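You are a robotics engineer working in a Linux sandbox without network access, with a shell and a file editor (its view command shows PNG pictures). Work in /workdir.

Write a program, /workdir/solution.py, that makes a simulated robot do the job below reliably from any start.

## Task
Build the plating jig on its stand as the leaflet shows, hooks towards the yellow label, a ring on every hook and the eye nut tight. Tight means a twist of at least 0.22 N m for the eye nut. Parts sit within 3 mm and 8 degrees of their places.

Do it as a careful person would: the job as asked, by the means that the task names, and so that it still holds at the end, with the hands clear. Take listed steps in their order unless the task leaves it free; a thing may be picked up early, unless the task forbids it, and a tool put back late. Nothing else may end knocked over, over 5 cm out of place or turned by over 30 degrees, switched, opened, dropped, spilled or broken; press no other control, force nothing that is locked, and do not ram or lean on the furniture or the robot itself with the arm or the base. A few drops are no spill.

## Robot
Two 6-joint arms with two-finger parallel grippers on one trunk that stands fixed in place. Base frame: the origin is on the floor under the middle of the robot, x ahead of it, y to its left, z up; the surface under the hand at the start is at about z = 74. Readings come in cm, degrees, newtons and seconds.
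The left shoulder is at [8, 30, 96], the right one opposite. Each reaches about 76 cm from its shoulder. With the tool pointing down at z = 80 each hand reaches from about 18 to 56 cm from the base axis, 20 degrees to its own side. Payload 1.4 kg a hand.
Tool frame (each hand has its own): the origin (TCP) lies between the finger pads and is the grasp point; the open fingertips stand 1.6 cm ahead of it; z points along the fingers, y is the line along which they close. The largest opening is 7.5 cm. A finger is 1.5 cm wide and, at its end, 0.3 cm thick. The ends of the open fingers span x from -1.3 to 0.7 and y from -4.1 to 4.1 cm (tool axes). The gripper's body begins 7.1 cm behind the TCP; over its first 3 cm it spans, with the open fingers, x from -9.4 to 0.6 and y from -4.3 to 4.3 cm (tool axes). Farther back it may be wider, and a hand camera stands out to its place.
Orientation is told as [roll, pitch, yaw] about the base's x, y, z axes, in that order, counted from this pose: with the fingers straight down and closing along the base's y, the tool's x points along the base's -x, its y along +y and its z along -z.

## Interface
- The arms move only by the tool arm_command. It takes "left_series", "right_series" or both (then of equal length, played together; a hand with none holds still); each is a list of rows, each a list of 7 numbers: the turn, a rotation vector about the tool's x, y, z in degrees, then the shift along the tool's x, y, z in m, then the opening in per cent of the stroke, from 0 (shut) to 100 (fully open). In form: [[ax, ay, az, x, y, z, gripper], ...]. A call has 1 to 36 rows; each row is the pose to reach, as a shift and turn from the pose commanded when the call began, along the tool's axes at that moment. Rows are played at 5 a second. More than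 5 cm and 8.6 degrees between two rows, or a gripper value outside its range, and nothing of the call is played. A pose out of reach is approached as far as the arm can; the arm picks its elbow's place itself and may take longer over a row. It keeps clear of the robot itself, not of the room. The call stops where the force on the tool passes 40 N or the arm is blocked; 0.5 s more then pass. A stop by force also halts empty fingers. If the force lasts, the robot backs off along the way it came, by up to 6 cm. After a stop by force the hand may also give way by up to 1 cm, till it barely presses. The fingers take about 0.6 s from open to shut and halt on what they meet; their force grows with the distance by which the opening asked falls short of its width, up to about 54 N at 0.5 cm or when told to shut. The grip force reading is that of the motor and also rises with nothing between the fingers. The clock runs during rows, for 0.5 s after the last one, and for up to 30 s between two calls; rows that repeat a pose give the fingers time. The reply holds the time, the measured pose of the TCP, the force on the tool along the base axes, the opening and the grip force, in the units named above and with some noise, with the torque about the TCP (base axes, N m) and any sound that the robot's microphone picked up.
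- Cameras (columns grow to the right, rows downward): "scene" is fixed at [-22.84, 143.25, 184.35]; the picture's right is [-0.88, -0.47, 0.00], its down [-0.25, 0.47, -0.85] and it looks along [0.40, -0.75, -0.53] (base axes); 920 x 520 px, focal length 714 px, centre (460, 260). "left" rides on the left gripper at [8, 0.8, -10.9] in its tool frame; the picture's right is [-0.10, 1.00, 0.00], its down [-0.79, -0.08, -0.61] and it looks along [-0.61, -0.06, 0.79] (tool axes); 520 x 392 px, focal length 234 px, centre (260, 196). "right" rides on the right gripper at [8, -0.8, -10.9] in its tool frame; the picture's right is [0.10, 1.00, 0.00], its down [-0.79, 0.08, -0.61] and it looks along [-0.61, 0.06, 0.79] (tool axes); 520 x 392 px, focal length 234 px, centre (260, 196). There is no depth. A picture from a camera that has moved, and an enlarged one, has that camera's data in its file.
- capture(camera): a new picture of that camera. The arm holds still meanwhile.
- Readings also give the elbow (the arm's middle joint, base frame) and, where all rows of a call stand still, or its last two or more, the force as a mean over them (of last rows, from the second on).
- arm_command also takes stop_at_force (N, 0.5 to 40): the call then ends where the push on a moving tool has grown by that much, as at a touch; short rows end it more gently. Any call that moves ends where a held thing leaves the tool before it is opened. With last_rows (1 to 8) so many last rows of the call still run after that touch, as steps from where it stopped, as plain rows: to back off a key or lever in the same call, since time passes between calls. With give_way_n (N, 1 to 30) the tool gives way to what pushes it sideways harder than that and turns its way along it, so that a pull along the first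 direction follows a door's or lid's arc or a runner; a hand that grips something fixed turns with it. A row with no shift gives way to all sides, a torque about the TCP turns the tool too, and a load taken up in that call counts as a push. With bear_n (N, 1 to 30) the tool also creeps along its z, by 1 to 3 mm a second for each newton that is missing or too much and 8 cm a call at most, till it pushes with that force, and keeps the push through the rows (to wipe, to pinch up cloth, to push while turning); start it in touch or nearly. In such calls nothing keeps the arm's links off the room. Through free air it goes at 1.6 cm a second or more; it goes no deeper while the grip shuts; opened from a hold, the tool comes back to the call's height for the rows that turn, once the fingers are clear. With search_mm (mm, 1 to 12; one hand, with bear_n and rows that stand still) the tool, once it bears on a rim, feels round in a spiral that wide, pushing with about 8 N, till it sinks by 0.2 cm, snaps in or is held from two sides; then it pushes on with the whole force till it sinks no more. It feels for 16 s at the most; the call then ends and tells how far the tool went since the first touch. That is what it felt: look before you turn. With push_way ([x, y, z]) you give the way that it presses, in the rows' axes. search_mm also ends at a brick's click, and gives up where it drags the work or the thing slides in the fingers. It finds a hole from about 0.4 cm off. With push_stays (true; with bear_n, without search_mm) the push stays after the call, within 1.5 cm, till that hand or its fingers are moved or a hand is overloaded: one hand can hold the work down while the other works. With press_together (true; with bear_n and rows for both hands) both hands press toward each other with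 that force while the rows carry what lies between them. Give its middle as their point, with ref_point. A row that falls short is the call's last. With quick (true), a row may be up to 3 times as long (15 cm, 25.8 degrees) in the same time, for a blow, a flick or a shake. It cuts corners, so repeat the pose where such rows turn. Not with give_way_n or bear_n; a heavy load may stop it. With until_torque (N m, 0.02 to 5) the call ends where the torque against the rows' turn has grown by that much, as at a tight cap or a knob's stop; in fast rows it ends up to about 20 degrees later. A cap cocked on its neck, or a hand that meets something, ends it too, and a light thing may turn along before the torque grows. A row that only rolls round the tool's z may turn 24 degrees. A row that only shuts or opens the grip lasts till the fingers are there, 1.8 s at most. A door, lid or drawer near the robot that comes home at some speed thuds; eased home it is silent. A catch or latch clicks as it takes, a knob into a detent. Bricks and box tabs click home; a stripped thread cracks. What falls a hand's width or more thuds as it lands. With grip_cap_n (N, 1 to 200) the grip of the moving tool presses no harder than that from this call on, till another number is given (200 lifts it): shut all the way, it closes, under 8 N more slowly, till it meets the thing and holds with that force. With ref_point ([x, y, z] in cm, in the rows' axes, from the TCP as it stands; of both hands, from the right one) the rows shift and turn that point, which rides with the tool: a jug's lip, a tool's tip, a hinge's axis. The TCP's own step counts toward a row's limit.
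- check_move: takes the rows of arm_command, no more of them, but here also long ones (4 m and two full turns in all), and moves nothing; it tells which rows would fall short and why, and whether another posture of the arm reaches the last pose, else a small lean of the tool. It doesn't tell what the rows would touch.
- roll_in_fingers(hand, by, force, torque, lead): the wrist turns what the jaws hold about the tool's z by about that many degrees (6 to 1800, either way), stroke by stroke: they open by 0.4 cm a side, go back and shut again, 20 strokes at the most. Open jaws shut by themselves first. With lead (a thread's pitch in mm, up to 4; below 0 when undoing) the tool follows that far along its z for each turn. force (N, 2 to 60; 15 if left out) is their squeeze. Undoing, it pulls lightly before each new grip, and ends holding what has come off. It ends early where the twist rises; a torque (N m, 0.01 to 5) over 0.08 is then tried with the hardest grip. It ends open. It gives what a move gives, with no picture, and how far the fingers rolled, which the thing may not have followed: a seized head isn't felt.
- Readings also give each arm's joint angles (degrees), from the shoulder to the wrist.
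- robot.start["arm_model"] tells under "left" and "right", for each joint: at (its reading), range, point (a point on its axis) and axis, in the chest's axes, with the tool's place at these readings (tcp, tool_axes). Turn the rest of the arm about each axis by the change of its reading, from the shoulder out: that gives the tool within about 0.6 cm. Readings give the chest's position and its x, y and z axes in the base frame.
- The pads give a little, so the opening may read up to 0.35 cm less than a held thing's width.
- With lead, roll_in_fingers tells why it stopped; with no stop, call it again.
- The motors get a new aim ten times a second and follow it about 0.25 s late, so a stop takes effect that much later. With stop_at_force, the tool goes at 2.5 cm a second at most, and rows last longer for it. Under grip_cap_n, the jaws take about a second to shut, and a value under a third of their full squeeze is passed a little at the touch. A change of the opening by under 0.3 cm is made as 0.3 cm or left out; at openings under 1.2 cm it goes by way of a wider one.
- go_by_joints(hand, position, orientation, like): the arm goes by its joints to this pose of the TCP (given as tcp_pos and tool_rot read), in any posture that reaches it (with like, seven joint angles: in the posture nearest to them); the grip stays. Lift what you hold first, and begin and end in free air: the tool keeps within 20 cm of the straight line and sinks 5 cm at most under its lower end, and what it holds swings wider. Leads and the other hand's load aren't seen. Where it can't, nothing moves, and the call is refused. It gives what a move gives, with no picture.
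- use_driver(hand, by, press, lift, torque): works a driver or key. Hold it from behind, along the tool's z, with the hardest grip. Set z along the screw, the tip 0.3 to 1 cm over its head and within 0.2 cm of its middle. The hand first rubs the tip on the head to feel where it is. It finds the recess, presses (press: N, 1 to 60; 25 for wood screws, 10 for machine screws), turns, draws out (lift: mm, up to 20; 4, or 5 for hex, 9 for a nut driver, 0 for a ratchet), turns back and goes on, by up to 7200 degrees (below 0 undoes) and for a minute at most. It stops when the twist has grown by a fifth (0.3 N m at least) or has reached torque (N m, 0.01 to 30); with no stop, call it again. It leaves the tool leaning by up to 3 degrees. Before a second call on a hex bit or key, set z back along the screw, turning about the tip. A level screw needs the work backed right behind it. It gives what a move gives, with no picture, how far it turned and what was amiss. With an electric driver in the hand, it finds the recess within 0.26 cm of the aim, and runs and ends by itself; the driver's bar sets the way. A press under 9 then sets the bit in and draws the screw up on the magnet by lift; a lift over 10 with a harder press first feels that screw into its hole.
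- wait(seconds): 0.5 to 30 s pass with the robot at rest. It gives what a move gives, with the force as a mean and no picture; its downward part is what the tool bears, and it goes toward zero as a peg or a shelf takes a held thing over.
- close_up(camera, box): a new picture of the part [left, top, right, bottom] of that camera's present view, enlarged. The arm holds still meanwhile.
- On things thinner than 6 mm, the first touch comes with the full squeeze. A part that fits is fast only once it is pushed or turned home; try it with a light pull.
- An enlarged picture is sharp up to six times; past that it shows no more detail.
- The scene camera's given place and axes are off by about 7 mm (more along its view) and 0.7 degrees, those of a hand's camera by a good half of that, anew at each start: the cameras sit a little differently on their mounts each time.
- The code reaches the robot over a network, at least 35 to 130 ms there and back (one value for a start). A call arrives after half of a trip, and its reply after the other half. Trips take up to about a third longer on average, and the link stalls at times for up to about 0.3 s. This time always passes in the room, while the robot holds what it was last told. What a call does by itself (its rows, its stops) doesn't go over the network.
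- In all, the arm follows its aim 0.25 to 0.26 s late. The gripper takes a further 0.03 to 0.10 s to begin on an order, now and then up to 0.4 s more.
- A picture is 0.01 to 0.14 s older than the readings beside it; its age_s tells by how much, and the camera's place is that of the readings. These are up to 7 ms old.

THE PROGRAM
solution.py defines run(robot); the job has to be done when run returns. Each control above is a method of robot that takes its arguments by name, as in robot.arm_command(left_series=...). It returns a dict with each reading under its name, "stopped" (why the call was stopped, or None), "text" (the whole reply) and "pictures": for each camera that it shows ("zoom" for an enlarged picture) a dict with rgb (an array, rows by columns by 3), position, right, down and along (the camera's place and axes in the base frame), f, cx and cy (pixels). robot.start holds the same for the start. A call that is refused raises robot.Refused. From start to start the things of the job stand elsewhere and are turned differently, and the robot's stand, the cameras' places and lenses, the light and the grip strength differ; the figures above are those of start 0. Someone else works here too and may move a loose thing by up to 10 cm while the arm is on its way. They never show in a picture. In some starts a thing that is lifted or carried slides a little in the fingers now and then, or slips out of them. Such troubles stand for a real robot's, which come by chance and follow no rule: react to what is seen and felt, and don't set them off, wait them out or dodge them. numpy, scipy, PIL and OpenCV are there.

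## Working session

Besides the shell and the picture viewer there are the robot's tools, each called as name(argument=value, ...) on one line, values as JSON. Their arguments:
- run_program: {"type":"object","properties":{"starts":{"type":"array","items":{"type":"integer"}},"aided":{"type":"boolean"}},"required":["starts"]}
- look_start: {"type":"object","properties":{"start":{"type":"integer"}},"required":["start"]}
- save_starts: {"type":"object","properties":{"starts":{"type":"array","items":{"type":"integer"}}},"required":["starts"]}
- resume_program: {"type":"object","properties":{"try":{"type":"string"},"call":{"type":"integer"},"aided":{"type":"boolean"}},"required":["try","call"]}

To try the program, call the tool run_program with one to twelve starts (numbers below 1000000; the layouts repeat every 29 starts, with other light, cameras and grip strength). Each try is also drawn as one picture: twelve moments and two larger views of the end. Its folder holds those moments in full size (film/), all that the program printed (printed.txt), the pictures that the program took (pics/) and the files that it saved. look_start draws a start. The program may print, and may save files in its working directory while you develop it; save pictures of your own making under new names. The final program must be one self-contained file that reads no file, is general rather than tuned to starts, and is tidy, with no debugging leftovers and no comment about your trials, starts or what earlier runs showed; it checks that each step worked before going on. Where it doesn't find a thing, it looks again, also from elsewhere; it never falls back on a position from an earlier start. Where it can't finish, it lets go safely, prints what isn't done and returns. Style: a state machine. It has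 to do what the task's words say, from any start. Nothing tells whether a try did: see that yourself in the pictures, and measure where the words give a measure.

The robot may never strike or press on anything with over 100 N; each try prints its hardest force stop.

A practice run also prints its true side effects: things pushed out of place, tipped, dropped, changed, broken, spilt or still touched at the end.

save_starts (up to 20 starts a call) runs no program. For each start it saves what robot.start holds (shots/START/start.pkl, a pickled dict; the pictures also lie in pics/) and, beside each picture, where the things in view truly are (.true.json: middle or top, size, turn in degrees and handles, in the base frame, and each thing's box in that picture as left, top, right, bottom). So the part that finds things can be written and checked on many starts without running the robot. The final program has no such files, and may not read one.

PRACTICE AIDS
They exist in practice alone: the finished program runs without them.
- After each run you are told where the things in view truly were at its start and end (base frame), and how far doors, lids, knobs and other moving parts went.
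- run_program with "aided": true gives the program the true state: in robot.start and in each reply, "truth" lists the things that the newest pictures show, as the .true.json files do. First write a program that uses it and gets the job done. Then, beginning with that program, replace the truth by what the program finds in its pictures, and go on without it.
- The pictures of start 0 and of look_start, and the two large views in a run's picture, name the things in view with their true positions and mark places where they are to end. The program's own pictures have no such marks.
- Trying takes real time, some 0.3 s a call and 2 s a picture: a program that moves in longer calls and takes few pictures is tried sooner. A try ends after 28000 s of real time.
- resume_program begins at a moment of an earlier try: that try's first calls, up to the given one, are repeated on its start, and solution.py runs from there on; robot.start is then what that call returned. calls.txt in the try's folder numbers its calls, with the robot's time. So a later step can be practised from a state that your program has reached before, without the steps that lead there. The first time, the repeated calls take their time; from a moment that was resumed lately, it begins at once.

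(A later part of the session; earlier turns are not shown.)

```bash
cd /workdir; cat src/a_head.py src/d_hand.py
```

```text
"""Builds the plating jig: tubes, hook bars, rings, washer and eye nut, in the leaflet's order.

One Kalman filter holds the arms' calibration, the cameras' mounts and the pose of every thing; it is fed by
fitting the things' outlines to pictures. A sampling planner picks hand, grasp and path for each part, and a
state machine takes each part from "find" to "check". Lengths are in cm, angles in degrees unless noted.
"""
import itertools
import math
from collections import Counter, namedtuple
from functools import lru_cache

import cv2
import numpy as np
from scipy.optimize import linear_sum_assignment
from scipy.sparse.csgraph import shortest_path
from scipy.spatial import ConvexHull
from scipy.spatial.distance import cdist
from scipy.spatial.transform import Rotation

TABLE = 74.0
SIDES = {"left": 1.0, "right": -1.0}
RANDOM = np.random.default_rng(0)


class Trouble(Exception):
    """A step did not work out; the state machine decides what comes next."""


class Slip(Trouble):
    """A held part has left the fingers."""


# ---------------------------------------------------------------- poses

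def unit(v):
    v = np.asarray(v, float)
    return v / (np.linalg.norm(v, axis=-1, keepdims=True) + 1e-12)


def rotation(vector):
    """Rotation matrix of a rotation vector in radians."""
    return cv2.Rodrigues(np.asarray(vector, float))[0]


def rotation_vector(R):
    axis = np.array([R[2, 1] - R[1, 2], R[0, 2] - R[2, 0], R[1, 0] - R[0, 1]]) / 2
    sine, cosine = np.linalg.norm(axis), (np.trace(R) - 1) / 2
    if sine < 1e-6:
        return axis if cosine > 0 else cv2.Rodrigues(np.ascontiguousarray(R))[0].ravel()
    return axis * math.atan2(sine, cosine) / sine


def turn(axis, degrees):
    """Pose (or stack of poses) turned about the x, y or z axis."""
    a = np.radians(np.asarray(degrees, float))
    T = np.zeros(a.shape + (4, 4))
    k = "xyz".index(axis)
    i, j = (k + 1) % 3, (k + 2) % 3
    T[..., k, k] = T[..., 3, 3] = 1
    T[..., i, i] = T[..., j, j] = np.cos(a)
    T[..., j, i] = np.sin(a)
    T[..., i, j] = -np.sin(a)
    return T


def shift(x=0.0, y=0.0, z=0.0):
    """Pose (or stack of poses) shifted from the origin."""
    p = np.stack(np.broadcast_arrays(x, y, z), -1)
    T = np.tile(np.eye(4), p.shape[:-1] + (1, 1))
    T[..., :3, 3] = p
    return T


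def pose(R, p):
    T = np.eye(4)
    T[:3, :3], T[:3, 3] = R, p
    return T


def inverse(T):
    return np.linalg.inv(T)


def carry(T, points):
    """Points of a frame, seen from its parent."""
    return np.asarray(points, float) @ np.swapaxes(T[..., :3, :3], -1, -2) + (
        T[:3, 3] if T.ndim == 2 else T[..., None, :3, 3])


def nudge(step):
    """Pose of a small step: three shifts and a rotation vector in radians."""
    return pose(rotation(step[3:]), step[:3])


def step_of(T):
    return np.r_[T[:3, 3], rotation_vector(T[:3, :3])]


def apart(A, B):
    """Distance and angle between two poses."""
    step = step_of(inverse(A) @ B)
    return np.linalg.norm(step[:3]), math.degrees(np.linalg.norm(step[3:]))


def spread(*sigmas):
    """Covariance of a pose from standard deviations: (shift, angle) or three shifts and three angles."""
    s = np.repeat(np.array(sigmas, float), 6 // len(sigmas))
    return np.diag(np.r_[s[:3], np.radians(s[3:])] ** 2)


def ramp(x, low, high):
    return np.clip((x - low) / (high - low), 0, 1)


def azimuth_of(v):
    return math.degrees(math.atan2(v[1], v[0]))


DOWN = turn("y", 180)


def pointing(azimuth, pitch, roll=0.0):
    """Tool orientation: fingers raised by pitch from straight down, towards the azimuth."""
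    return turn("z", azimuth) @ turn("y", -np.asarray(pitch)) @ DOWN @ turn("z", roll)


# ---------------------------------------------------------------- the arms' kinematics

LIMITS = np.array([[-148, 173], [-88, 118], [2, 175], [-88, 88], [2, 178], [-118, 118]], float)
UPPER_ARM, FOREARM, FOREARM_RISE, WRIST, HAND, HAND_OFFSET, SHOULDER = 26.4, 24.5, 6.0, 7.4, 16.63, 4.4, 2.0
JOINT_AXES = (2, 1, 1, 1, 0, 2)


def links(sign, q):
    """Frames of the six joints and of the tool, from the arm's base; sign is 1 on the left."""
    q = np.asarray(q, float)
    base = turn("z", -sign * q[..., 0])
    shoulder = base @ shift(SHOULDER) @ turn("y", q[..., 1])
    elbow = shoulder @ shift(z=UPPER_ARM) @ turn("y", q[..., 2] - 90)
    wrist = elbow @ shift(FOREARM, 0, FOREARM_RISE) @ turn("y", q[..., 3] - 90)
    swing = wrist @ shift(z=-WRIST) @ turn("x", sign * (q[..., 4] - 90))
    roll = swing @ turn("z", sign * q[..., 5])
    return base, shoulder, elbow, wrist, swing, roll, roll @ shift(-HAND_OFFSET, 0, -HAND) @ DOWN


def moments(sign, q, weights):
    """Joint torques in N m that hold up some weights: each a link's number, a point on it, and newtons."""
    frames, torques = links(sign, q), np.zeros(np.shape(q))
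    for link, point, newtons in weights:
        place = (frames[link] @ [*point, 1])[..., :3]
        for k, T in enumerate(frames[:min(link + 1, 6)]):
            torques[..., k] += np.cross(T[..., :3, JOINT_AXES[k]], place - T[..., :3, 3])[..., 2] * newtons / 100
    return torques * [-sign, 1, 1, 1, sign, sign]


def joints_for(sign, T):
    """Joint angles for tool poses in the arm's base, and how many degrees they have to spare."""
    R = T[..., :3, :3]
    V = T[..., :3, 3] - R @ [HAND_OFFSET, 0, HAND]
    azimuth = np.degrees(np.arctan2(V[..., 1], V[..., 0]))
    level = turn("z", -azimuth)[..., :3, :3] @ R
    pitch = np.arctan2(-level[..., 0, 2], -level[..., 2, 2])
    swing = np.degrees(np.arcsin(np.clip(level[..., 1, 2], -1, 1)))
    out = np.hypot(V[..., 0], V[..., 1]) - SHOULDER + WRIST * np.sin(pitch)
    up = V[..., 2] + WRIST * np.cos(pitch)
    fore = math.hypot(FOREARM, FOREARM_RISE)
    cosine = (out ** 2 + up ** 2 - UPPER_ARM ** 2 - fore ** 2) / (2 * UPPER_ARM * fore)
    bend = np.arccos(np.clip(cosine, -1, 1))
    shoulder = np.degrees(np.arctan2(out, up) - np.arctan2(fore * np.sin(bend), UPPER_ARM + fore * np.cos(bend)))
    elbow = np.degrees(bend + math.atan2(FOREARM_RISE, FOREARM))
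    wrist = (np.degrees(pitch) - shoulder - elbow) % 360 - 180
    rest = (turn("x", -swing) @ turn("y", -np.degrees(pitch)))[..., :3, :3] @ level @ DOWN[:3, :3]
    roll = np.degrees(np.arctan2(rest[..., 1, 0], rest[..., 0, 0]))
    q = np.stack([-sign * azimuth, shoulder, elbow, wrist, 90 + sign * swing, sign * roll], -1)
    spare = np.minimum(q - LIMITS[:, 0], LIMITS[:, 1] - q)
    spare[..., 2] = np.minimum(spare[..., 2], (np.degrees(bend) - 14) / 2 - 100 * np.maximum(cosine - 1, 0))
    spare[..., 4] -= 8
    return q, spare.min(-1)


# ---------------------------------------------------------------- moving an arm

STROKE, GAPE, LET_GO = 7.5, 2.0, 1.3
FULL_SQUEEZE, LOOSE_SQUEEZE = 200, 10
PLAY = np.array([0.2, 0.03, 0.05, 0.06, 0.08, 0.18])
SOFTNESS = np.array([0.75, 0.8, 0.75, 5.4, 5.4, 5.4])
FRICTION = np.array([0.62, 0.27, 0.56, 0.81, 0.77, 0.94])
FRICTION_PER_TORQUE = np.array([0, 0.156, 0.11, 0.62, 1.3, 0])
OWN_WEIGHTS = ((2, (0, 0, 0), 7.0), (3, (0, 0, 0), 15.0), (6, (-HAND_OFFSET, 0, -10), 5.0))
LOAD_WEIGHTS = {"bar": 1.66, "nut": 0.6}
RUN_UP = np.array([0.5, 0.7, 0.8, 0.8, 0.7, 0.8])


def pose_from_reading(position, angles):
    roll, pitch, yaw = angles
    return shift(*position) @ turn("z", yaw) @ turn("y", pitch) @ turn("x", roll) @ DOWN


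def camera_from_picture(picture):
    u, _, v = np.linalg.svd(np.array([picture["right"], picture["down"], picture["along"]]).T)
    return pose(u @ v, picture["position"])


def between(A, B, spacing=1.0):
    """Poses on the straight way from A to B, A left out."""
    distance, angle = apart(A, B)
    step, count = step_of(inverse(A) @ B), int(max(distance, angle / 3) / spacing) + 1
    return np.array([A @ nudge(step * k / count) for k in range(1, count + 1)])


class Hand:
    """One arm. Its soft joints trail their aims by sag and friction, so the aims lead by as much.

    For each joint a local bias and the friction's scale are learnt as the arm moves.
    """

    def __init__(self, robot, belief, side):
        start = robot.start
        self.robot, self.belief, self.side, self.sign = robot, belief, side, SIDES[side]
        self.origin = shift(*start["chest position"]) @ shift(6, 30 * self.sign)
        read = pose_from_reading(start[side + "_tcp_pos"], start[side + "_tool_rot"])
        self.reading = joints_for(self.sign, inverse(self.origin) @ read)[0]
        self.joints, self.aim, self.heading = self.reading.copy(), self.reading.copy(), np.zeros(6)
        self.lag, self.lag_doubt = np.tile([0.0, 1.0], (6, 1)), np.tile(np.diag([0.15, 0.12]) ** 2, (6, 1, 1))
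        camera = camera_from_picture(start["pictures"][side])
        self.mount = pose((inverse(read) @ camera)[:3, :3], (8.01, 0.784 * self.sign, -10.93))
        self.picture_shift = shift(*(read @ self.mount - camera)[:3, 3])
        self.base = Frame(belief, None, self.origin, spread(0.8, 1.0))
        self.linkage = Linkage(belief, self.base, self.sign, self.joints)
        self.tool = Frame(belief, self.linkage, np.eye(4), self.wobble())
        self.camera = Frame(belief, self.tool, self.mount, spread(0.4, 0.5))
        self.opening = self.width = STROKE
        self.cast, self.wood_seen = np.zeros(3), 0
        self.load = self.hold = self.partner = None
        self.reply, self.adrift, self.first_picture = start, False, start["pictures"][side]

    def wobble(self):
        """Covariance of the part of the tool's pose error that changes with every move."""
        T = self.linkage.world()
        effect = np.kron(np.eye(2), T[:3, :3].T) @ self.linkage.own_effect(T[:3, 3])
        return effect @ effect.T * math.radians(0.16) ** 2 + spread(0.09, 0.15)

    def pose(self):
        return self.tool.world()

    def frames(self, joints):
        """World frames of the links and of the tool at these joint angles."""
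        frames = [self.base.T @ link for link in links(self.sign, joints + self.linkage.offsets)]
        return frames[:-1] + [frames[-1] @ self.tool.T]

    def solve(self, T):
        """Joint angles that truly bring the tool to T, and the degrees that they have to spare."""
        joints, spare = joints_for(self.sign, inverse(self.base.T) @ T @ inverse(self.tool.T))
        joints = joints - self.linkage.offsets
        return joints, np.minimum(spare, np.minimum(joints - LIMITS[:, 0], LIMITS[:, 1] - joints).min(-1) - 1.5)

    def parts(self, joints=None):
        """Shapes and poses of the hand and the arm."""
        frames = self.frames(self.joints if joints is None else joints)
        return [(hand_shape(round(self.width, 1)), frames[-1])] + [(s, frames[k]) for k, s in LINK_SHAPES.items()]

    def bulk(self):
        """Generous balls round the arm, for the other one to keep out of: centres and radii."""
        frames = self.frames(self.joints)
        groups = [(frames[-1], np.array([(0, 0, -1, 5.0), (-4.4, 0, -7, 8.0), (-4.4, 0, -16, 4.5), (8, 0, -12, 3.0)])),
                  (frames[1], np.array([(0, 0, 0, 6.0), (0, 0, 7, 5.0)]))]
        groups += [(frames[k], balls) for k, balls in ARM_BALLS.items()]
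        return np.vstack([np.c_[carry(T, balls[:, :3]), balls[:, 3] + 2.0] for T, balls in groups])

    def take_pose(self, read):
        reading = joints_for(self.sign, inverse(self.origin) @ read)[0]
        moved = np.linalg.norm(reading - self.reading)
        self.joints, self.reading = np.clip(self.joints, reading - PLAY, reading + PLAY), reading
        self.linkage.read(self.joints)
        if moved > 0.25:
            self.belief.fade(self.tool, math.exp(-moved / 25) * (1 - 0.15 * min(moved / 2, 1)), self.wobble())

    def take(self, reply):
        self.reply, self.width = reply, reply[self.side + "_grip_width"]
        self.take_pose(pose_from_reading(reply[self.side + "_tcp_pos"], reply[self.side + "_tool_rot"]))

    def picture(self, box=None):
        reply = self.robot.capture(camera=self.side) if box is None else self.robot.close_up(camera=self.side, box=box)
        picture = reply["pictures"][self.side if box is None else "zoom"]
        self.take_pose(self.picture_shift @ camera_from_picture(picture) @ inverse(self.mount))
        return View(picture, self.camera, self.cast)

    def order(self, control, **arguments):
        """Calls the robot; a stop makes the measured poses the aims of both arms. Says whether there was none."""
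        try:
            reply = getattr(self.robot, control)(**arguments)
        except self.robot.Refused as refusal:
            raise Trouble(f"a move was refused: {refusal}") from refusal
        for hand in (self, self.partner):
            hand.take(reply)
            if reply["stopped"]:
                hand.lose_aim()
        return not reply["stopped"]

    def lose_aim(self):
        self.aim, self.heading, self.adrift = self.reading.copy(), np.zeros(6), True

    def play(self, aims, **options):
        """Plays joint aims as rows; says whether they all ran."""
        poses = list(links(self.sign, np.vstack([self.aim, aims]))[-1])
        rows = poses[:1]
        for T in poses[1:]:
            distance, angle = apart(rows[-1], T)
            rows += [T] if distance < 4.8 and angle < 8.2 else list(between(rows[-1], T, 2.5))
        ran = True
        for first in range(0, len(rows) - 1, 36):
            steps = [step_of(inverse(rows[first]) @ T) for T in rows[first + 1:first + 37]]
            series = [[*np.degrees(step[3:]).tolist(), *(step[:3] / 100).tolist(), self.opening / STROKE * 100]
                      for step in steps]
            ran = self.order("arm_command", **{self.side + "_series": series}, **options)
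            self.aim, fell_short = joints_for(self.sign, rows[first + len(steps)])[0], "out of reach" in self.reply["text"]
            self.adrift |= fell_short
            if not ran or fell_short and np.abs(self.aim - self.reading).max() > 3:
                self.lose_aim()
                ran = False
                break
        for hand in (self, self.partner):
            hand.check_load()
        return ran

    def anchor(self):
        """After a stop the commanded pose is known only roughly; this sets it to the present pose."""
        if self.adrift:
            position, angles = (self.reply[self.side + name] for name in ("_tcp_pos", "_tool_rot"))
            if self.order("go_by_joints", hand=self.side, position=position, orientation=angles,
                          like=self.reply[self.side + "_joint angles"]):
                self.aim = joints_for(self.sign, inverse(self.origin) @ pose_from_reading(position, angles))[0]
                self.adrift, self.heading = False, np.zeros(6)

    def check_load(self):
        left_the_tool = f"({self.side} hand): the held thing left" in (self.reply["stopped"] or "")
        if self.load is not None and (self.width < 0.08 or left_the_tool):
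            thing, self.load = self.load, None
            thing.lose(thing.world())
            self.grip(self.hold.width + LET_GO, 3)
            raise Slip(f"the {thing.kind} slipped out")

    def schedule(self, path, pace):
        """Joint goals, one a row, that start and end gently; pace 1 is about 17 cm a second."""
        path = np.vstack([np.linspace(a, b, int(np.abs(b - a).max() / 3) + 2)[:-1] for a, b in zip(path, path[1:])]
                         + [path[-1:]])
        tools = links(self.sign, path)[-1]
        spans = [max(d / 3.5, a / 6.5) for d, a in map(apart, tools, tools[1:])]
        clock = np.r_[0, np.cumsum(np.maximum(spans, np.abs(np.diff(path, axis=0)).max(1) / 7))]
        count = int(clock[-1] / pace + 2.3 * min(1.0, math.sqrt(clock[-1] / pace))) + 1
        speeds = np.minimum(np.minimum(np.arange(count) + 1, count - np.arange(count) - 0.4) / 3, 1)
        return np.array([np.interp(np.cumsum(speeds) / speeds.sum() * clock[-1], clock, q) for q in path.T]).T

    def steer(self, goals, free=True, press=0.0, **options):
        """Plays joint goals, pressing down with so many newtons. Only free moves teach the lags."""
        weight, centre = (0.0, np.zeros(3)) if self.load is None else (
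            LOAD_WEIGHTS.get(self.load.kind, 0.2), self.load.T[:3, 3])
        own, extra = (moments(self.sign, goals, each) for each in (OWN_WEIGHTS, [(6, centre, weight - press)]))
        sags, bands = SOFTNESS * (extra + 0.04 * own), FRICTION + FRICTION_PER_TORQUE * np.abs(own + extra)
        before, keep = self.joints, math.exp(-np.linalg.norm(goals[-1] - self.joints) / 30)
        self.lag[:, 0] *= keep
        self.lag_doubt = self.lag_doubt * np.outer([keep, 1], [keep, 1]) + np.diag([0.15 ** 2 * (1 - keep ** 2), 1e-5])
        aims, turned_at = [], before
        for goal, sag, band in zip(goals, sags, bands):
            moving = np.abs(goal - turned_at) > 0.1
            self.heading = np.where(moving, np.sign(goal - turned_at), self.heading)
            turned_at = np.where(moving, goal, turned_at)
            aims.append(goal + sag + self.lag[:, 0] + self.heading * band * self.lag[:, 1])
        ran = self.play(np.clip(aims + aims[-1:], LIMITS[:, 0] + 0.5, LIMITS[:, 1] - 0.5), **options)
        slid = np.minimum(np.abs(self.joints - before), np.abs(goals[-1] - goals[-5:][0]) / 0.7) > RUN_UP
        for k in np.flatnonzero(slid) if ran and free else []:
            self.learn_lag(k, np.array([1, self.heading[k] * bands[-1, k]]), self.aim[k] - self.joints[k] - sags[-1, k])
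        return ran

    def learn_lag(self, joint, row, lag):
        doubt = self.lag_doubt[joint]
        gain = doubt @ row / (row @ doubt @ row + 0.18 ** 2)
        self.lag[joint] += gain * np.clip(lag - row @ self.lag[joint], -0.6, 0.6)
        doubt -= np.outer(gain, row @ doubt)

    def follow(self, path, pace=1.0, free=True, **options):
        return self.steer(self.schedule(np.vstack([self.joints, path]), pace), free, **options)

    def trace(self, poses, pace=0.5, free=True, **options):
        path, spare = self.solve(np.asarray(poses))
        if spare.min() < -1.0:
            raise Trouble("a pose is out of reach")
        return self.follow(path, pace, free, **options)

    def line(self, T, pace=0.5, free=True, **options):
        return self.trace(between(self.pose(), T), pace, free, **options)

    def miss(self, T):
        return self.pose()[:3, 3] - T[:3, 3]

    def settle(self, T, away, tolerances, attempts=2):
        """While T is missed, backs off and comes again with every joint sliding, so that the lags repeat."""
        for attempt in range(attempts):
            if np.linalg.norm(self.miss(T) / tolerances) < 1 + 0.25 * attempt:
                return
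            goal = self.solve(T)[0]
            back = self.solve(shift(*away) @ T)[0] - goal
            back = np.where(np.abs(back) > RUN_UP, back, np.copysign(RUN_UP, back + 0.1))
            self.steer(goal + np.array([0.7, 1, 1, 1, 0.7, 0.4, 0.15, 0, 0])[:, None] * back, free=False)
            self.lag[:, 0] += 0.7 * np.clip(goal - self.joints, -0.6, 0.6)

    def stir_round(self, T, radius, press):
        """Presses down at T while circling and wagging, so that the load finds its way in."""
        phase = np.arange(14) * math.pi / 3.5
        size = radius * np.minimum(np.arange(14) + 1, 14 - np.arange(14)).clip(0, 3) / 3
        centre = shift(*self.load.world()[:3, 3])
        wag = centre @ turn("z", 8 * size * np.sin(0.6 * phase)) @ inverse(centre)
        poses = shift(size * np.cos(phase), size * np.sin(phase)) @ wag @ T
        self.steer(self.solve(np.concatenate([poses, [T]]))[0], free=False, press=press)

    def grip(self, opening, rows=2, squeeze=FULL_SQUEEZE):
        self.opening = opening
        self.play([self.aim] * rows, grip_cap_n=squeeze)
        return self.width
```

```bash
cd /workdir; cat src/g_job.py | head -330
```

```text
# ---------------------------------------------------------------- the job

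FIRST_LOOKOUTS = ((52, 15), (52, 45), (52, -10))
LOOKOUTS = ((-17, 5), (-15, 35), (8, 33), (0, 0), (-15, -26), (2, -28), (10, -10), (-22, -8), (12, 14), (-5, 20))
AROUND = ((0, 0), (-10, 0), (0, 14), (0, -14), (10, 0))
IN_GRIP = spread(0.12, 0.03, 0.12, 1.0, 2.0, 1.0)
RING_IN_GRIP = spread(0.15, 0.04, 0.15, 5.0, 4.0, 3.0)
SLIDING = spread(0.4, 0.05, 0.4, 5.0, 10.0, 4.0)
DROPPED_IN_SLOT = spread(0.15, 1.2, 0.04, 2.0, 5.0, 2.0)
ASKEW = 6.5
THREAD_LEAD, FULL_TWIST, ENOUGH_TWIST = 0.16, 0.35, 0.3
PATIENCE, MOST_STEPS = 9, 700


class Builder:
    """The state machine: each state does its step, checks it and returns the next state."""

    def __init__(self, robot):
        self.bench = Bench(robot)
        self.planner = Planner(self.bench)
        self.berths, self.given_up, self.inspected = [], [], False
        self.plan, self.goal, self.escape = None, None, []
        self.troubles = self.searches = 0
        self.swing, self.wound, self.undoing, self.idle_twists = None, 0.0, False, [0.1]

    def run(self):
        state = self.survey
        for _ in range(MOST_STEPS):
            try:
                state = state()
            except (Trouble, ArithmeticError, LookupError, ValueError) as trouble:
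                print(f"{state.__name__}: {trouble}")
                self.troubles += 1
                state = self.recover if self.troubles < 2 * PATIENCE else None
            if state is None:
                break
        self.finish()

    # ------------------------------------------------------------ finding

    def near_stand(self, offset):
        return self.bench.all_of("stand")[0].world()[:2, 3] + offset

    def scan_spot(self, spot, fallen):
        """Scans a part of the table with a hand that can see it."""
        bench, (x, y) = self.bench, spot
        points = block((x - 4, x + 4), (y - 4, y + 4), (TABLE + 1,))
        for hand in bench.hands[::1 if y > 5 else -1]:
            bench.park(hand.partner)
            if bench.go_and_see(hand, points, (28, 40) if fallen else (38, 52), (40, 75) if x > 45 else (58, 80),
                                left_out=bench.things, alone=True):
                bench.scan(hand, points, fallen)
                return

    def survey(self):
        bench = self.bench
        for hand in bench.hands:
            if hand.pose()[2, 3] < TABLE + 20:
                hand.line(shift(-8, 0, 14) @ hand.pose(), 1.0)
                bench.park(hand)
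        for spot in FIRST_LOOKOUTS * 3:
            if not bench.all_of("stand"):
                self.scan_spot(spot + 2 * RANDOM.normal(size=2), False)
        for count, offset in enumerate(LOOKOUTS * 3 * len(bench.all_of("stand"))):
            if count < 5 or bench.missing():
                self.scan_spot(self.near_stand(offset) + RANDOM.normal(size=2) * count / 8, False)
        return self.begin if bench.all_of("stand") and bench.all_of("leaflet") else None

    def begin(self):
        corners = np.vstack([carry(T, shape.corners) for shape, T in self.bench.solids()])
        self.bench.surveyed, self.bench.edges = True, ConvexHull(corners[:, :2]).equations
        self.berths = post_berths(self.bench.all_of("stand")[0])
        return self.choose

    def seek(self, thing):
        """Looks at a thing from up to three sides, with empty hands; says whether it is where it should be."""
        bench = self.bench
        for elevations, aside in (((12, 42), 0), ((40, 70), 25), ((20, 55), -25)):
            points = thing.corners()
            for hand in bench.hands[::1 if points[0, 1] > 5 else -1]:
                azimuths = azimuth_of(points[0] - hand.origin[:3, 3]) / 2 + aside + np.array([-25, 25])
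                if bench.go_and_see(hand, points, (22, 36), elevations, azimuths, [thing.parent, thing], alone=True):
                    if bench.look_at(hand, thing):
                        return True
                    break
        return False

    def dropped_in(self, thing):
        """Looks whether a lost part has dropped into a berth, or a slot of the rack, right below it."""
        slots = [Berth(kind, rack, slot, None, DROPPED_IN_SLOT)
                 for kind, slot in RING_SLOTS for rack in self.bench.all_of("rack")]
        last_seen = thing.world()
        for berth in self.next_berths() + slots:
            if berth.kind == thing.kind and np.all(np.abs(berth.place() - last_seen)[:2, 3] < berth.catchment):
                thing.put(berth.anchor, berth.rest, berth.slack)
                if self.seek(thing):
                    if berth not in slots:
                        self.fill(berth, thing)
                    return
        thing.lose(last_seen)

    def search(self):
        """Looks for parts that have moved or fallen: where they were last, round there, then all over the table."""
        bench = self.bench
        self.searches += 1
        lost = [thing for thing in bench.things if thing.lost and not thing.sought]
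        for thing in lost:
            self.dropped_in(thing)
            thing.sought = True
        kinds = {thing.kind for thing in lost} or set(bench.missing())
        spots = [thing.world()[:2, 3] + offset for thing in lost for offset in AROUND]
        for spot in spots + [self.near_stand(offset) for offset in LOOKOUTS]:
            if kinds.intersection(bench.missing()):
                self.scan_spot(spot + self.searches * RANDOM.normal(size=2), True)
        for berth in self.berths:
            if berth.thing is not None and berth.thing.lost and berth.kind not in bench.missing():
                berth.thing = None
        return self.choose

    # ------------------------------------------------------------ choosing

    def empty_berths(self):
        return [berth for berth in self.berths if berth.thing is None and berth not in self.given_up]

    def next_berths(self):
        """The empty berths of the leaflet's next step."""
        empty = self.empty_berths()
        return [berth for berth in empty if berth is empty[0] or berth.kind == empty[0].kind in RING_KINDS]

    def loose(self, *kinds):
        """The parts of these kinds that are still to be used, nearest first."""
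        placed = [berth.thing for berth in self.berths]
        parts = [thing for kind in kinds for thing in self.bench.all_of(kind)
                 if thing not in placed and not thing.tries["given up"]]
        return sorted(parts, key=lambda thing: thing.world()[0, 3])

    def choose(self):
        berths = self.next_berths()
        if any(thing.lost and not thing.sought for thing in self.bench.things):
            return self.search
        if not berths:
            return None if self.inspected else self.inspect
        things = self.loose(berths[0].kind)
        if not things and self.searches < 2:
            return self.search
        if self.troubles >= PATIENCE:
            return self.give_up
        if things and things[0].kind == "nut" and things[0].support() == "stand":
            return self.face_nut
        self.planner.whim = np.clip(0.5 * (self.troubles - 1), 0, 2)
        plans = (self.planner.ring_plans(things, berths) if berths[0].kind in RING_KINDS else
                 self.planner.stack_plans(self.loose(*STACK_KINDS), self.empty_berths()))
        self.plan = next(filter(None, plans), None)
        if self.plan is None:
            self.troubles += PATIENCE // 3
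        return self.choose if self.plan is None else self.reach

    def give_up(self):
        """Goes on without one ring; without a part of the stack nothing more can be built."""
        berths = self.next_berths()
        self.given_up += berths[:1] if berths[0].kind in RING_KINDS else self.berths
        if self.plan is not None and self.plan.thing.kind == berths[0].kind:
            self.plan.thing.tries["given up"] += 1
        self.troubles = 0
        return self.choose

    # ------------------------------------------------------------ picking

    def reach(self):
        """Brings the open hand before the part and looks whether that is still as planned."""
        bench, (hand, thing, grasp, hold, _) = self.bench, self.plan
        hand.opening, planned = hold.width + GAPE, thing.world() @ grasp
        bench.make_room(hand, planned @ shift(z=[-STAND_OFF, 0]))
        bench.travel(hand, planned @ shift(z=-STAND_OFF))
        thing.stir(0.3)
        if not bench.look_at(hand, thing):
            if thing.support() == "table" or thing.support() != "hand" and not self.seek(thing):
                thing.lose(thing.world())
            raise Trouble(f"the {thing.kind} does not show before the hand")
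        distance, angle = apart(planned, thing.world() @ grasp)
        if distance > 1.2 or angle > 12:
            raise Trouble(f"the {thing.kind} is not as it was seen")
        return self.grasp

    def grasp(self):
        hand, thing, grasp, hold, _ = self.plan
        self.escape = [hand.pose()]
        hand.line(thing.world() @ grasp @ shift(z=-1.5), 0.4)
        self.bench.look_at(hand, thing)
        T = thing.world() @ grasp
        hand.line(T, 0.2, free=False)
        back = unit(-T[:3, 2] + [0, 0, 0.5 * (thing.support() == "table")])
        hand.settle(T, 1.2 * back, np.array([0.2, 0.2, 0.2]))
        if np.linalg.norm(hand.miss(T)) > 0.6:
            hand.adrift = True
            raise Trouble(f"the fingers did not get round the {thing.kind}")
        error = step_of(inverse(hand.pose()) @ thing.world() @ grasp)
        if not max(hold.width - 0.5, 0.1) < hand.grip(0, 4) < hold.width + 0.4:
            raise Trouble(f"the {thing.kind} is not between the fingers")
        held, support, lift = nudge(error * [1, 0, 1, 0, 1, 0]) @ inverse(grasp), thing.support(), lift_for(thing)
        thing.put(hand.tool, held, in_own_axes(RING_IN_GRIP if thing.kind in RING_KINDS else IN_GRIP, held),
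                  in_own_axes(SLIDING, held))
        hand.load, hand.hold, self.escape = thing, hold, []
        if support == "hand":
            return self.part_hands
        if not hold.lifts:
            return self.pull
        if support == "bar":
            return self.straighten
        hand.line(shift(z=lift) @ hand.pose(), 0.3)
        self.bench.look(hand, [thing])
        return self.bring

    def pull(self):
        self.goal = self.plan.berth.rest
        self.plan.hand.line(self.way_in()[-1], 0.25, free=False)
        return self.release

    def offer(self):
        """Holds a ring out for the other hand, which takes it in a way that suits a hook."""
        bench, (giver, ring, *_) = self.bench, self.plan
        ring.tries["offered"] += 1
        self.troubles += ring.tries["offered"] > 2
        found = self.planner.handover(giver, self.next_berths()) if ring.tries["offered"] % 5 else None
        if found is None:
            return self.put_aside
        joints, plan = found
        bench.park(plan.hand)
        bench.travel(giver, giver.frames(joints)[-1])
        ring.stir(0.15)
        bench.look(giver, [ring])
        self.plan, bench.giver = plan, giver.parts() + [(CAMERA, giver.pose())]
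        return self.reach

    def part_hands(self):
        taker, giver = self.plan.hand, self.plan.hand.partner
        giver.load, self.bench.giver = None, []
        giver.grip(giver.hold.width + LET_GO, 3)
        giver.line(giver.pose() @ shift(z=-2 * STAND_OFF), 0.3)
        self.bench.park(giver)
        self.bench.look(taker, [taker.load])
        return self.bring

    # ------------------------------------------------------------ placing

    def way_in(self):
        """The tool's poses on the way into the berth, by the newest beliefs."""
        return self.plan.berth.base() @ self.plan.berth.way @ self.goal @ inverse(self.plan.thing.T)

    def bring(self):
        """Carries the part to where the way into a berth begins."""
        hand, thing, _, _, berth = self.plan
        berths = [each for each in self.next_berths() if each.kind == thing.kind and self.troubles < PATIENCE]
        found = self.planner.deliver(hand, [berth] if berth.anchor is None else berths)
        if found is None:
            return self.offer if thing.kind in RING_KINDS and berths else self.put_aside
        berth, self.goal = found
        self.plan = self.plan._replace(berth=berth)
        self.bench.make_room(hand, self.way_in()[:1])
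        self.bench.travel(hand, self.way_in()[0])
        if berth.anchor is None:
            return self.set_down
        return self.hang if thing.kind in RING_KINDS else self.thread

    def watchers(self, points, azimuths, elevations):
        """The free hand, if it can be brought to see the points, and the working one."""
        hand, thing, _, _, berth = self.plan
        other = hand.partner
        placed = self.bench.go_and_see(other, points, (22, 36), elevations, azimuths, [berth.anchor, thing])
        return [other, hand] if placed else [hand]

    def watch_stud(self):
        """Looks at the stud and the part over it; says whether both showed."""
        hand, thing, _, _, berth = self.plan
        azimuths = np.sort(azimuth_of(hand.pose()[:, 2]) + hand.sign * np.array([50, 105]))
        points = carry(berth.base(), block((-0.7, 0.7), (-0.7, 0.7), (STUD_TOP - 2.5, STUD_TOP + 3)))
        watchers = self.watchers(points, azimuths, (8, 35))[::-1]
        return np.array([self.bench.look(each, [berth.anchor, thing], points) for each in watchers], bool).any(0).all()

    def thread(self):
        """Brings the part over the stud, then lowers it down the post."""
        hand, thing, _, _, berth = self.plan
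        berth.anchor.stir(0.2)
        thing.stir(0.15)
        if not self.watch_stud():
            raise Trouble(f"the {thing.kind} does not show over the stud")
        tolerance = {"tube": 0.25, "bar": 0.15}.get(thing.kind, 0.08)
        for _ in range(3):
            T = self.on_post(berth.entry + 0.6)
            hand.line(T, 0.15)
            hand.settle(T, (0, 0, 1.2), np.array([tolerance, tolerance, 0.45]))
            self.watch_stud()
            if np.linalg.norm(hand.miss(self.on_post(0))[:2]) < 1.5 * tolerance:
                break
        self.escape = [self.way_in()[0]]
        if thing.kind == "nut":
            berth.rest, self.wound, self.undoing = self.goal, 0.0, False
            self.lower(-0.25, 0.08, 0.5)
            return self.release
        self.lower(berth.entry - 1.0, 0.08, 0.6)
        return self.slide

    def slide(self):
        """Takes the part past the post's shoulder and down to its berth."""
        hand, berth = self.plan.hand, self.plan.berth
        self.bench.make_room(hand, self.way_in())
        stages = [(berth.entry - 3.4, 0.12, 0.7)] * int(berth.entry > 3.5)
        stages += [(rise, 0.35, 1.5) for rise in berth.way[2:-1, 2, 3]] + [(0, 0.3, 0.4)]
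        for stage in stages:
            if not self.lower(*stage):
                break
        return self.release

    def on_post(self, rise):
        """The tool's pose when the part is so high above its berth."""
        return self.plan.berth.base() @ shift(z=rise) @ self.goal @ inverse(self.plan.thing.T)

    def lower(self, rise, pace, tolerance):
        """Lowers the part and says whether it got there; where it catches, stirs it with more and more pressure.

        A part that jams below the post's shoulder is held loosely, so that it can straighten itself.
        """
        hand, T = self.plan.hand, self.on_post(rise)
        hand.line(T, pace, free=False)
        for radius, press in ((0.15, 0.7), (0.25, 1.5), (0.35, 2.0), (0.2, 4.0)):
            if hand.miss(T)[2] > tolerance:
                if self.past_shoulder():
                    hand.grip(0, 1, LOOSE_SQUEEZE)
```

```bash
cd /workdir; cat src/g_job.py | tail -n +331
```

```text
                hand.stir_round(T, radius, press)
        if hand.miss(T)[2] > tolerance and not self.past_shoulder():
            raise Trouble(f"the {self.plan.thing.kind} does not go down the post")
        return hand.miss(T)[2] <= tolerance

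    def past_shoulder(self):
        return self.plan.hand.miss(self.on_post(self.plan.berth.entry - 3.0))[2] < 0

    def watch_hook(self, whole_bar=False):
        """Looks at bar and ring, first from the front; says for each look whether they showed."""
        _, ring, _, _, berth = self.plan
        bar, seen = berth.anchor, []
        points = np.vstack([ring.corners(), carry(berth.place(), ring.shape.corners)])
        for hand in self.watchers(points, (-40, 40), (8, 40)):
            if whole_bar:
                self.bench.look(hand, [bar.parent, bar], bar.corners())
            seen.append(self.bench.look(hand, [bar, ring], points, 2.5))
        return np.array(seen, bool)

    def way_over_hook(self):
        """The way in, but with the hook aimed at the middle of what the fingers leave open of the ring."""
        way, ring = self.way_in(), self.plan.thing
        outward = unit(self.goal[:3, :3] @ (carry(inverse(ring.T), (0, 0, 1.2)) * [0, 1, 1]))
        return shift(*np.outer([0.3, 0.3, 0.3, 0.15, 0], self.plan.berth.base()[:3, :3] @ outward).T) @ way

    def hang(self):
        """Slips the ring over its hook and looks whether it is round it."""
        hand, ring, _, _, berth = self.plan
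        bar = berth.anchor
        bar.stir(0.8)
        ring.stir(0.2)
        if not self.watch_hook(whole_bar=True).any(0).all():
            raise Trouble(f"the {ring.kind} does not show before its hook")
        way = self.way_over_hook()
        self.bench.make_room(hand, way)
        self.escape = [way[0]]
        hand.line(way[1], 0.15)
        hand.settle(way[1], -1.2 * berth.base()[:3, 0], np.array([0.5, 0.25, 0.25]))
        self.escape = [way[2], way[0]]
        hand.trace(np.concatenate([between(hand.pose(), way[2]), between(way[2], way[3])]), 0.1, free=False)
        bar.stir(0.8)
        ring.stir(0.4)
        seen = self.watch_hook().any(0).all()
        x, y, z = (inverse(berth.base() @ berth.dip) @ ring.world())[:3, 3]
        if not seen or x < -0.65 or math.hypot(y, z) > 1.2:
            raise Trouble(f"the {ring.kind} did not go over its hook")
        return self.seat

    def straighten(self):
        """A ring that hung askew has been gripped again; this lifts it off the hook's dip, to seat it anew."""
        hand, ring, _, _, berth = self.plan
        berth.thing, seen = None, inverse(berth.base()) @ ring.world()
        self.goal = berth.goals[np.argmin([apart(seen, goal)[1] for goal in berth.goals] + 30 * berth.costs)]
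        self.escape = list(self.way_over_hook()[[3, 2, 0]])
        hand.line(shift(z=0.6) @ self.way_in()[-1], 0.1, free=False)
        self.bench.look(hand, [berth.anchor, ring], ring.corners(), 2.5)
        return self.seat

    def seat(self):
        way = self.way_over_hook()
        self.escape = list(way[[3, 2, 0]])
        self.plan.hand.line(way[-1], 0.1, free=False)
        return self.release

    def set_down(self):
        self.plan.thing.stir(0.15)
        self.bench.look(self.plan.hand, [self.plan.thing])
        self.plan.hand.line(self.way_in()[-1], 0.2, free=False)
        return self.release

    def put_aside(self):
        """Sets the held part on a free spot of the table, to take it anew."""
        berth = self.planner.aside(self.plan.hand)
        if berth is None:
            raise Trouble(f"there is no room for the {self.plan.thing.kind}")
        self.plan, self.troubles = self.plan._replace(berth=berth), self.troubles + 1
        return self.bring

    def release(self):
        hand, thing, _, hold, berth = self.plan
        hand.load, self.escape = None, [hand.pose() @ shift(z=-STAND_OFF)]
        thing.put(berth.anchor, berth.rest, berth.slack)
        hand.grip(hold.width + LET_GO, 3)
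        self.back_out()
        return self.check_ring if thing.support() == "bar" else self.check

    def check(self):
        hand, thing, _, _, berth = self.plan
        if not (self.bench.look_at(hand, thing) or self.seek(thing)):
            thing.lose(thing.world())
            raise Trouble(f"the {thing.kind} does not show where it was put")
        if berth.anchor is None:
            thing.tries["moved"] += 1
        else:
            self.fill(berth, thing)
        return self.choose

    def check_ring(self):
        """A ring counts as hung when it shows from the front; if it hangs askew, it is gripped once more."""
        _, ring, _, _, berth = self.plan
        berth.anchor.stir(0.4)
        self.fill(berth, ring)
        seen = self.watch_hook()[:-1, 1]
        if not (seen.any() or self.seek(ring)):
            ring.lose(ring.world())
            raise Trouble(f"the {ring.kind} is not on its hook")
        turned = np.degrees(rotation_vector(ring.T[:3, :3]))
        if math.hypot(turned[2], turned[0] * (ring.kind == "triangle ring")) > ASKEW and ring.tries["seated"] < 2:
            ring.tries["seated"] += 1
            self.plan = self.planner.direct([ring], [berth])
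            return self.choose if self.plan is None else self.reach
        return self.choose

    def fill(self, berth, thing):
        """Books a part as placed; a bar brings four hooks. The nut counts only once it is tight."""
        if thing.kind != "nut":
            berth.thing, self.troubles, self.searches, self.inspected = thing, 0, 0, False
        if thing.kind == "bar":
            kind = RING_KINDS[sum(each.kind == "bar" and each.thing is not None for each in self.berths) - 1]
            after = self.berths.index(berth) + 1
            self.berths[after:after] = [HookBerth(kind, thing, place) for place in HOOK_PLACES]

    def inspect(self):
        """Looks once more at every ring, as later steps may have knocked one off."""
        hooks = [berth for berth in self.berths if berth.kind in RING_KINDS and berth.thing is not None]
        for berth in sorted(hooks, key=lambda berth: berth.rest[1, 3]):
            ring, sought = berth.thing, berth.thing.lost
            ring.put(berth.anchor, berth.rest, berth.slack)
            berth.anchor.stir(0.4)
            if not self.seek(ring):
                ring.lose(ring.world())
                ring.sought = sought
        self.inspected = True
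        return self.choose

    # ------------------------------------------------------------ the nut

    def round_stud(self, T, degrees):
        """Poses that carry T clockwise round the stud, sinking with the thread."""
        base, angles = self.plan.berth.base(), np.linspace(0, degrees, int(abs(degrees) / 3) + 1)
        return base @ shift(z=-THREAD_LEAD * angles / 360) @ turn("z", -angles) @ inverse(base) @ T

    def stroke(self):
        """Where the next stroke grips the nut's eye, flat or across, and how far it can turn from there."""
        nut, (pitch, middle), sense = self.plan.thing, self.swing, -1 if self.undoing else 1
        unused = (55 + sense * (middle - azimuth_of(nut.world()[:, 0]))) % 90
        eye = carry(self.plan.berth.base(), (0, 0, nut.T[2, 3] + EYE_CENTRE))
        return shift(*eye) @ pointing(middle + sense * (55 - unused), pitch) @ shift(z=-0.2), sense * (100 - unused)

    def face_nut(self):
        """Brings an open hand before the nut on the stud."""
        nut = self.loose("nut")[0]
        hand, *self.swing = self.planner.swing(nut)
        self.plan = Plan(hand, nut, None, Hold(None, WIDE_GAPE - GAPE, 0), self.next_berths()[0])
        hand.opening = WIDE_GAPE
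        self.bench.park(hand.partner)
        self.bench.travel(hand, self.stroke()[0] @ shift(z=-STAND_OFF))
        self.bench.look_at(hand, nut)
        return self.wind

    def twist(self):
        return self.plan.hand.reply[self.plan.hand.side + "_wrist_torque"][2]

    def wind(self):
        """One stroke: the open hand swings back round the nut's eye, grips it and turns it."""
        hand, nut = self.plan.hand, self.plan.thing
        hand.anchor()
        hand.line(self.stroke()[0], 1.0)
        self.escape = [hand.pose() @ shift(z=-STAND_OFF)]
        nut.stir(0.4)
        if not self.bench.look_at(hand, nut):
            nut.lose(nut.world())
            raise Trouble("the nut does not show on the stud")
        T, degrees = self.stroke()
        distance, angle = apart(hand.pose(), T)
        if distance > 0.35 or angle > 5:
            hand.line(T, 0.5)
        else:
            T = shift(*-hand.miss(T)) @ hand.pose()
        if hand.grip(0, 3) < 0.3:
            raise Trouble("the nut is not between the fingers")
        before = hand.pose()
        ran = hand.trace(self.round_stud(T, degrees), 0.55, free=False, press=1.0,
                         until_torque=0.6 if self.undoing else 0.27)
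        self.book_turn(before)
        if not self.undoing and (not ran or self.twist() > np.median(self.idle_twists) + 0.12):
            return self.tighten
        self.idle_twists += [] if self.undoing else [self.twist()]
        hand.grip(WIDE_GAPE, 3)
        self.undoing &= self.wound > -90 and ran
        if self.wound > 8 * 360:
            raise Trouble("the nut does not come tight")
        return self.wind

    def book_turn(self, before):
        """Moves the nut by as much as the hand has turned it."""
        hand, nut, _, _, berth = self.plan
        turned = (azimuth_of(before[:, 1]) - azimuth_of(hand.pose()[:, 1]) + 180) % 360 - 180
        nut.T = berth.rest = shift(z=-THREAD_LEAD * turned / 360) @ nut.T @ turn("z", -turned)
        self.wound += turned
        self.escape = [hand.pose() @ shift(z=-STAND_OFF)]

    def tighten(self):
        """Turns on in small steps and reads the twist, less what the arm's own friction shows as twist."""
        hand, nut, _, _, berth = self.plan
        before, twists = hand.pose(), [0.0]
        path, spare = hand.solve(self.round_stud(before, 24)[1:])
        for goal in path[np.minimum.accumulate(spare) > 0]:
            hand.steer([goal] * 3, free=False)
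            twists.append(self.twist() - np.median(self.idle_twists))
            if twists[-1] > FULL_TWIST or len(twists) > 3 and twists[-1] < max(max(twists) - 0.07, 0.08):
                break
        hand.line(hand.pose(), 0.3, free=False)
        self.book_turn(before)
        hand.grip(WIDE_GAPE, 3)
        if max(twists) < ENOUGH_TWIST - 0.02 * min(nut.tries["firm"], 3):
            nut.tries["firm"] += max(twists) > 0.2
            return self.wind
        if self.wound < 540 and nut.T[2, 3] > NUT_SEAT + 0.25:
            self.undoing = True
            raise Trouble("the nut binds above its seat")
        berth.thing, self.troubles = nut, 0
        self.back_out()
        return self.choose

    # ------------------------------------------------------------ when things go wrong, and the end

    def back_out(self):
        """Leaves a tight place by the poses noted on the way in."""
        while self.escape:
            try:
                self.plan.hand.line(self.escape.pop(0), 0.25, free=False)
            except Trouble as trouble:
                print(f"backing out: {trouble}")

    def recover(self):
        """Backs out, then goes on with the part if it is still held."""
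        if not self.berths:
            return self.survey
        if self.escape and self.plan.hand.load is None:
            self.plan.hand.grip(self.plan.hold.width + GAPE, 3)
        self.back_out()
        self.bench.giver = []
        for hand in self.bench.hands:
            if hand.load is not None:
                hand.grip(0)
                self.plan = Plan(hand, hand.load, None, hand.hold, self.plan.berth)
                return self.bring if hand.hold.lifts else self.release
        return self.choose

    def finish(self):
        """Lets go of what is still held, takes the hands clear and tells what is not done."""
        self.bench.giver = []
        for hand in self.bench.hands:
            try:
                if hand.load is not None:
                    height, hand.load = hand.load.corners()[:, 2].min() - TABLE, None
                    hand.line(shift(z=-height) @ hand.pose(), 0.2, free=False, stop_at_force=20)
                    hand.grip(hand.hold.width + GAPE, 3)
                self.bench.park(hand)
            except Trouble as trouble:
                print(f"the {hand.side} hand is not clear: {trouble}")
        left = Counter(berth.kind for berth in self.berths if berth.thing is None or berth.thing.lost)
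        if not self.berths:
            print("Not done: nothing is built, as the stand or the leaflet was not found.")
        elif left:
            print("Not done:", ", ".join(f"{count} x {kind}" for kind, count in left.items()))
        else:
            print("The jig is built.")


def run(robot):
    Builder(robot).run()
```

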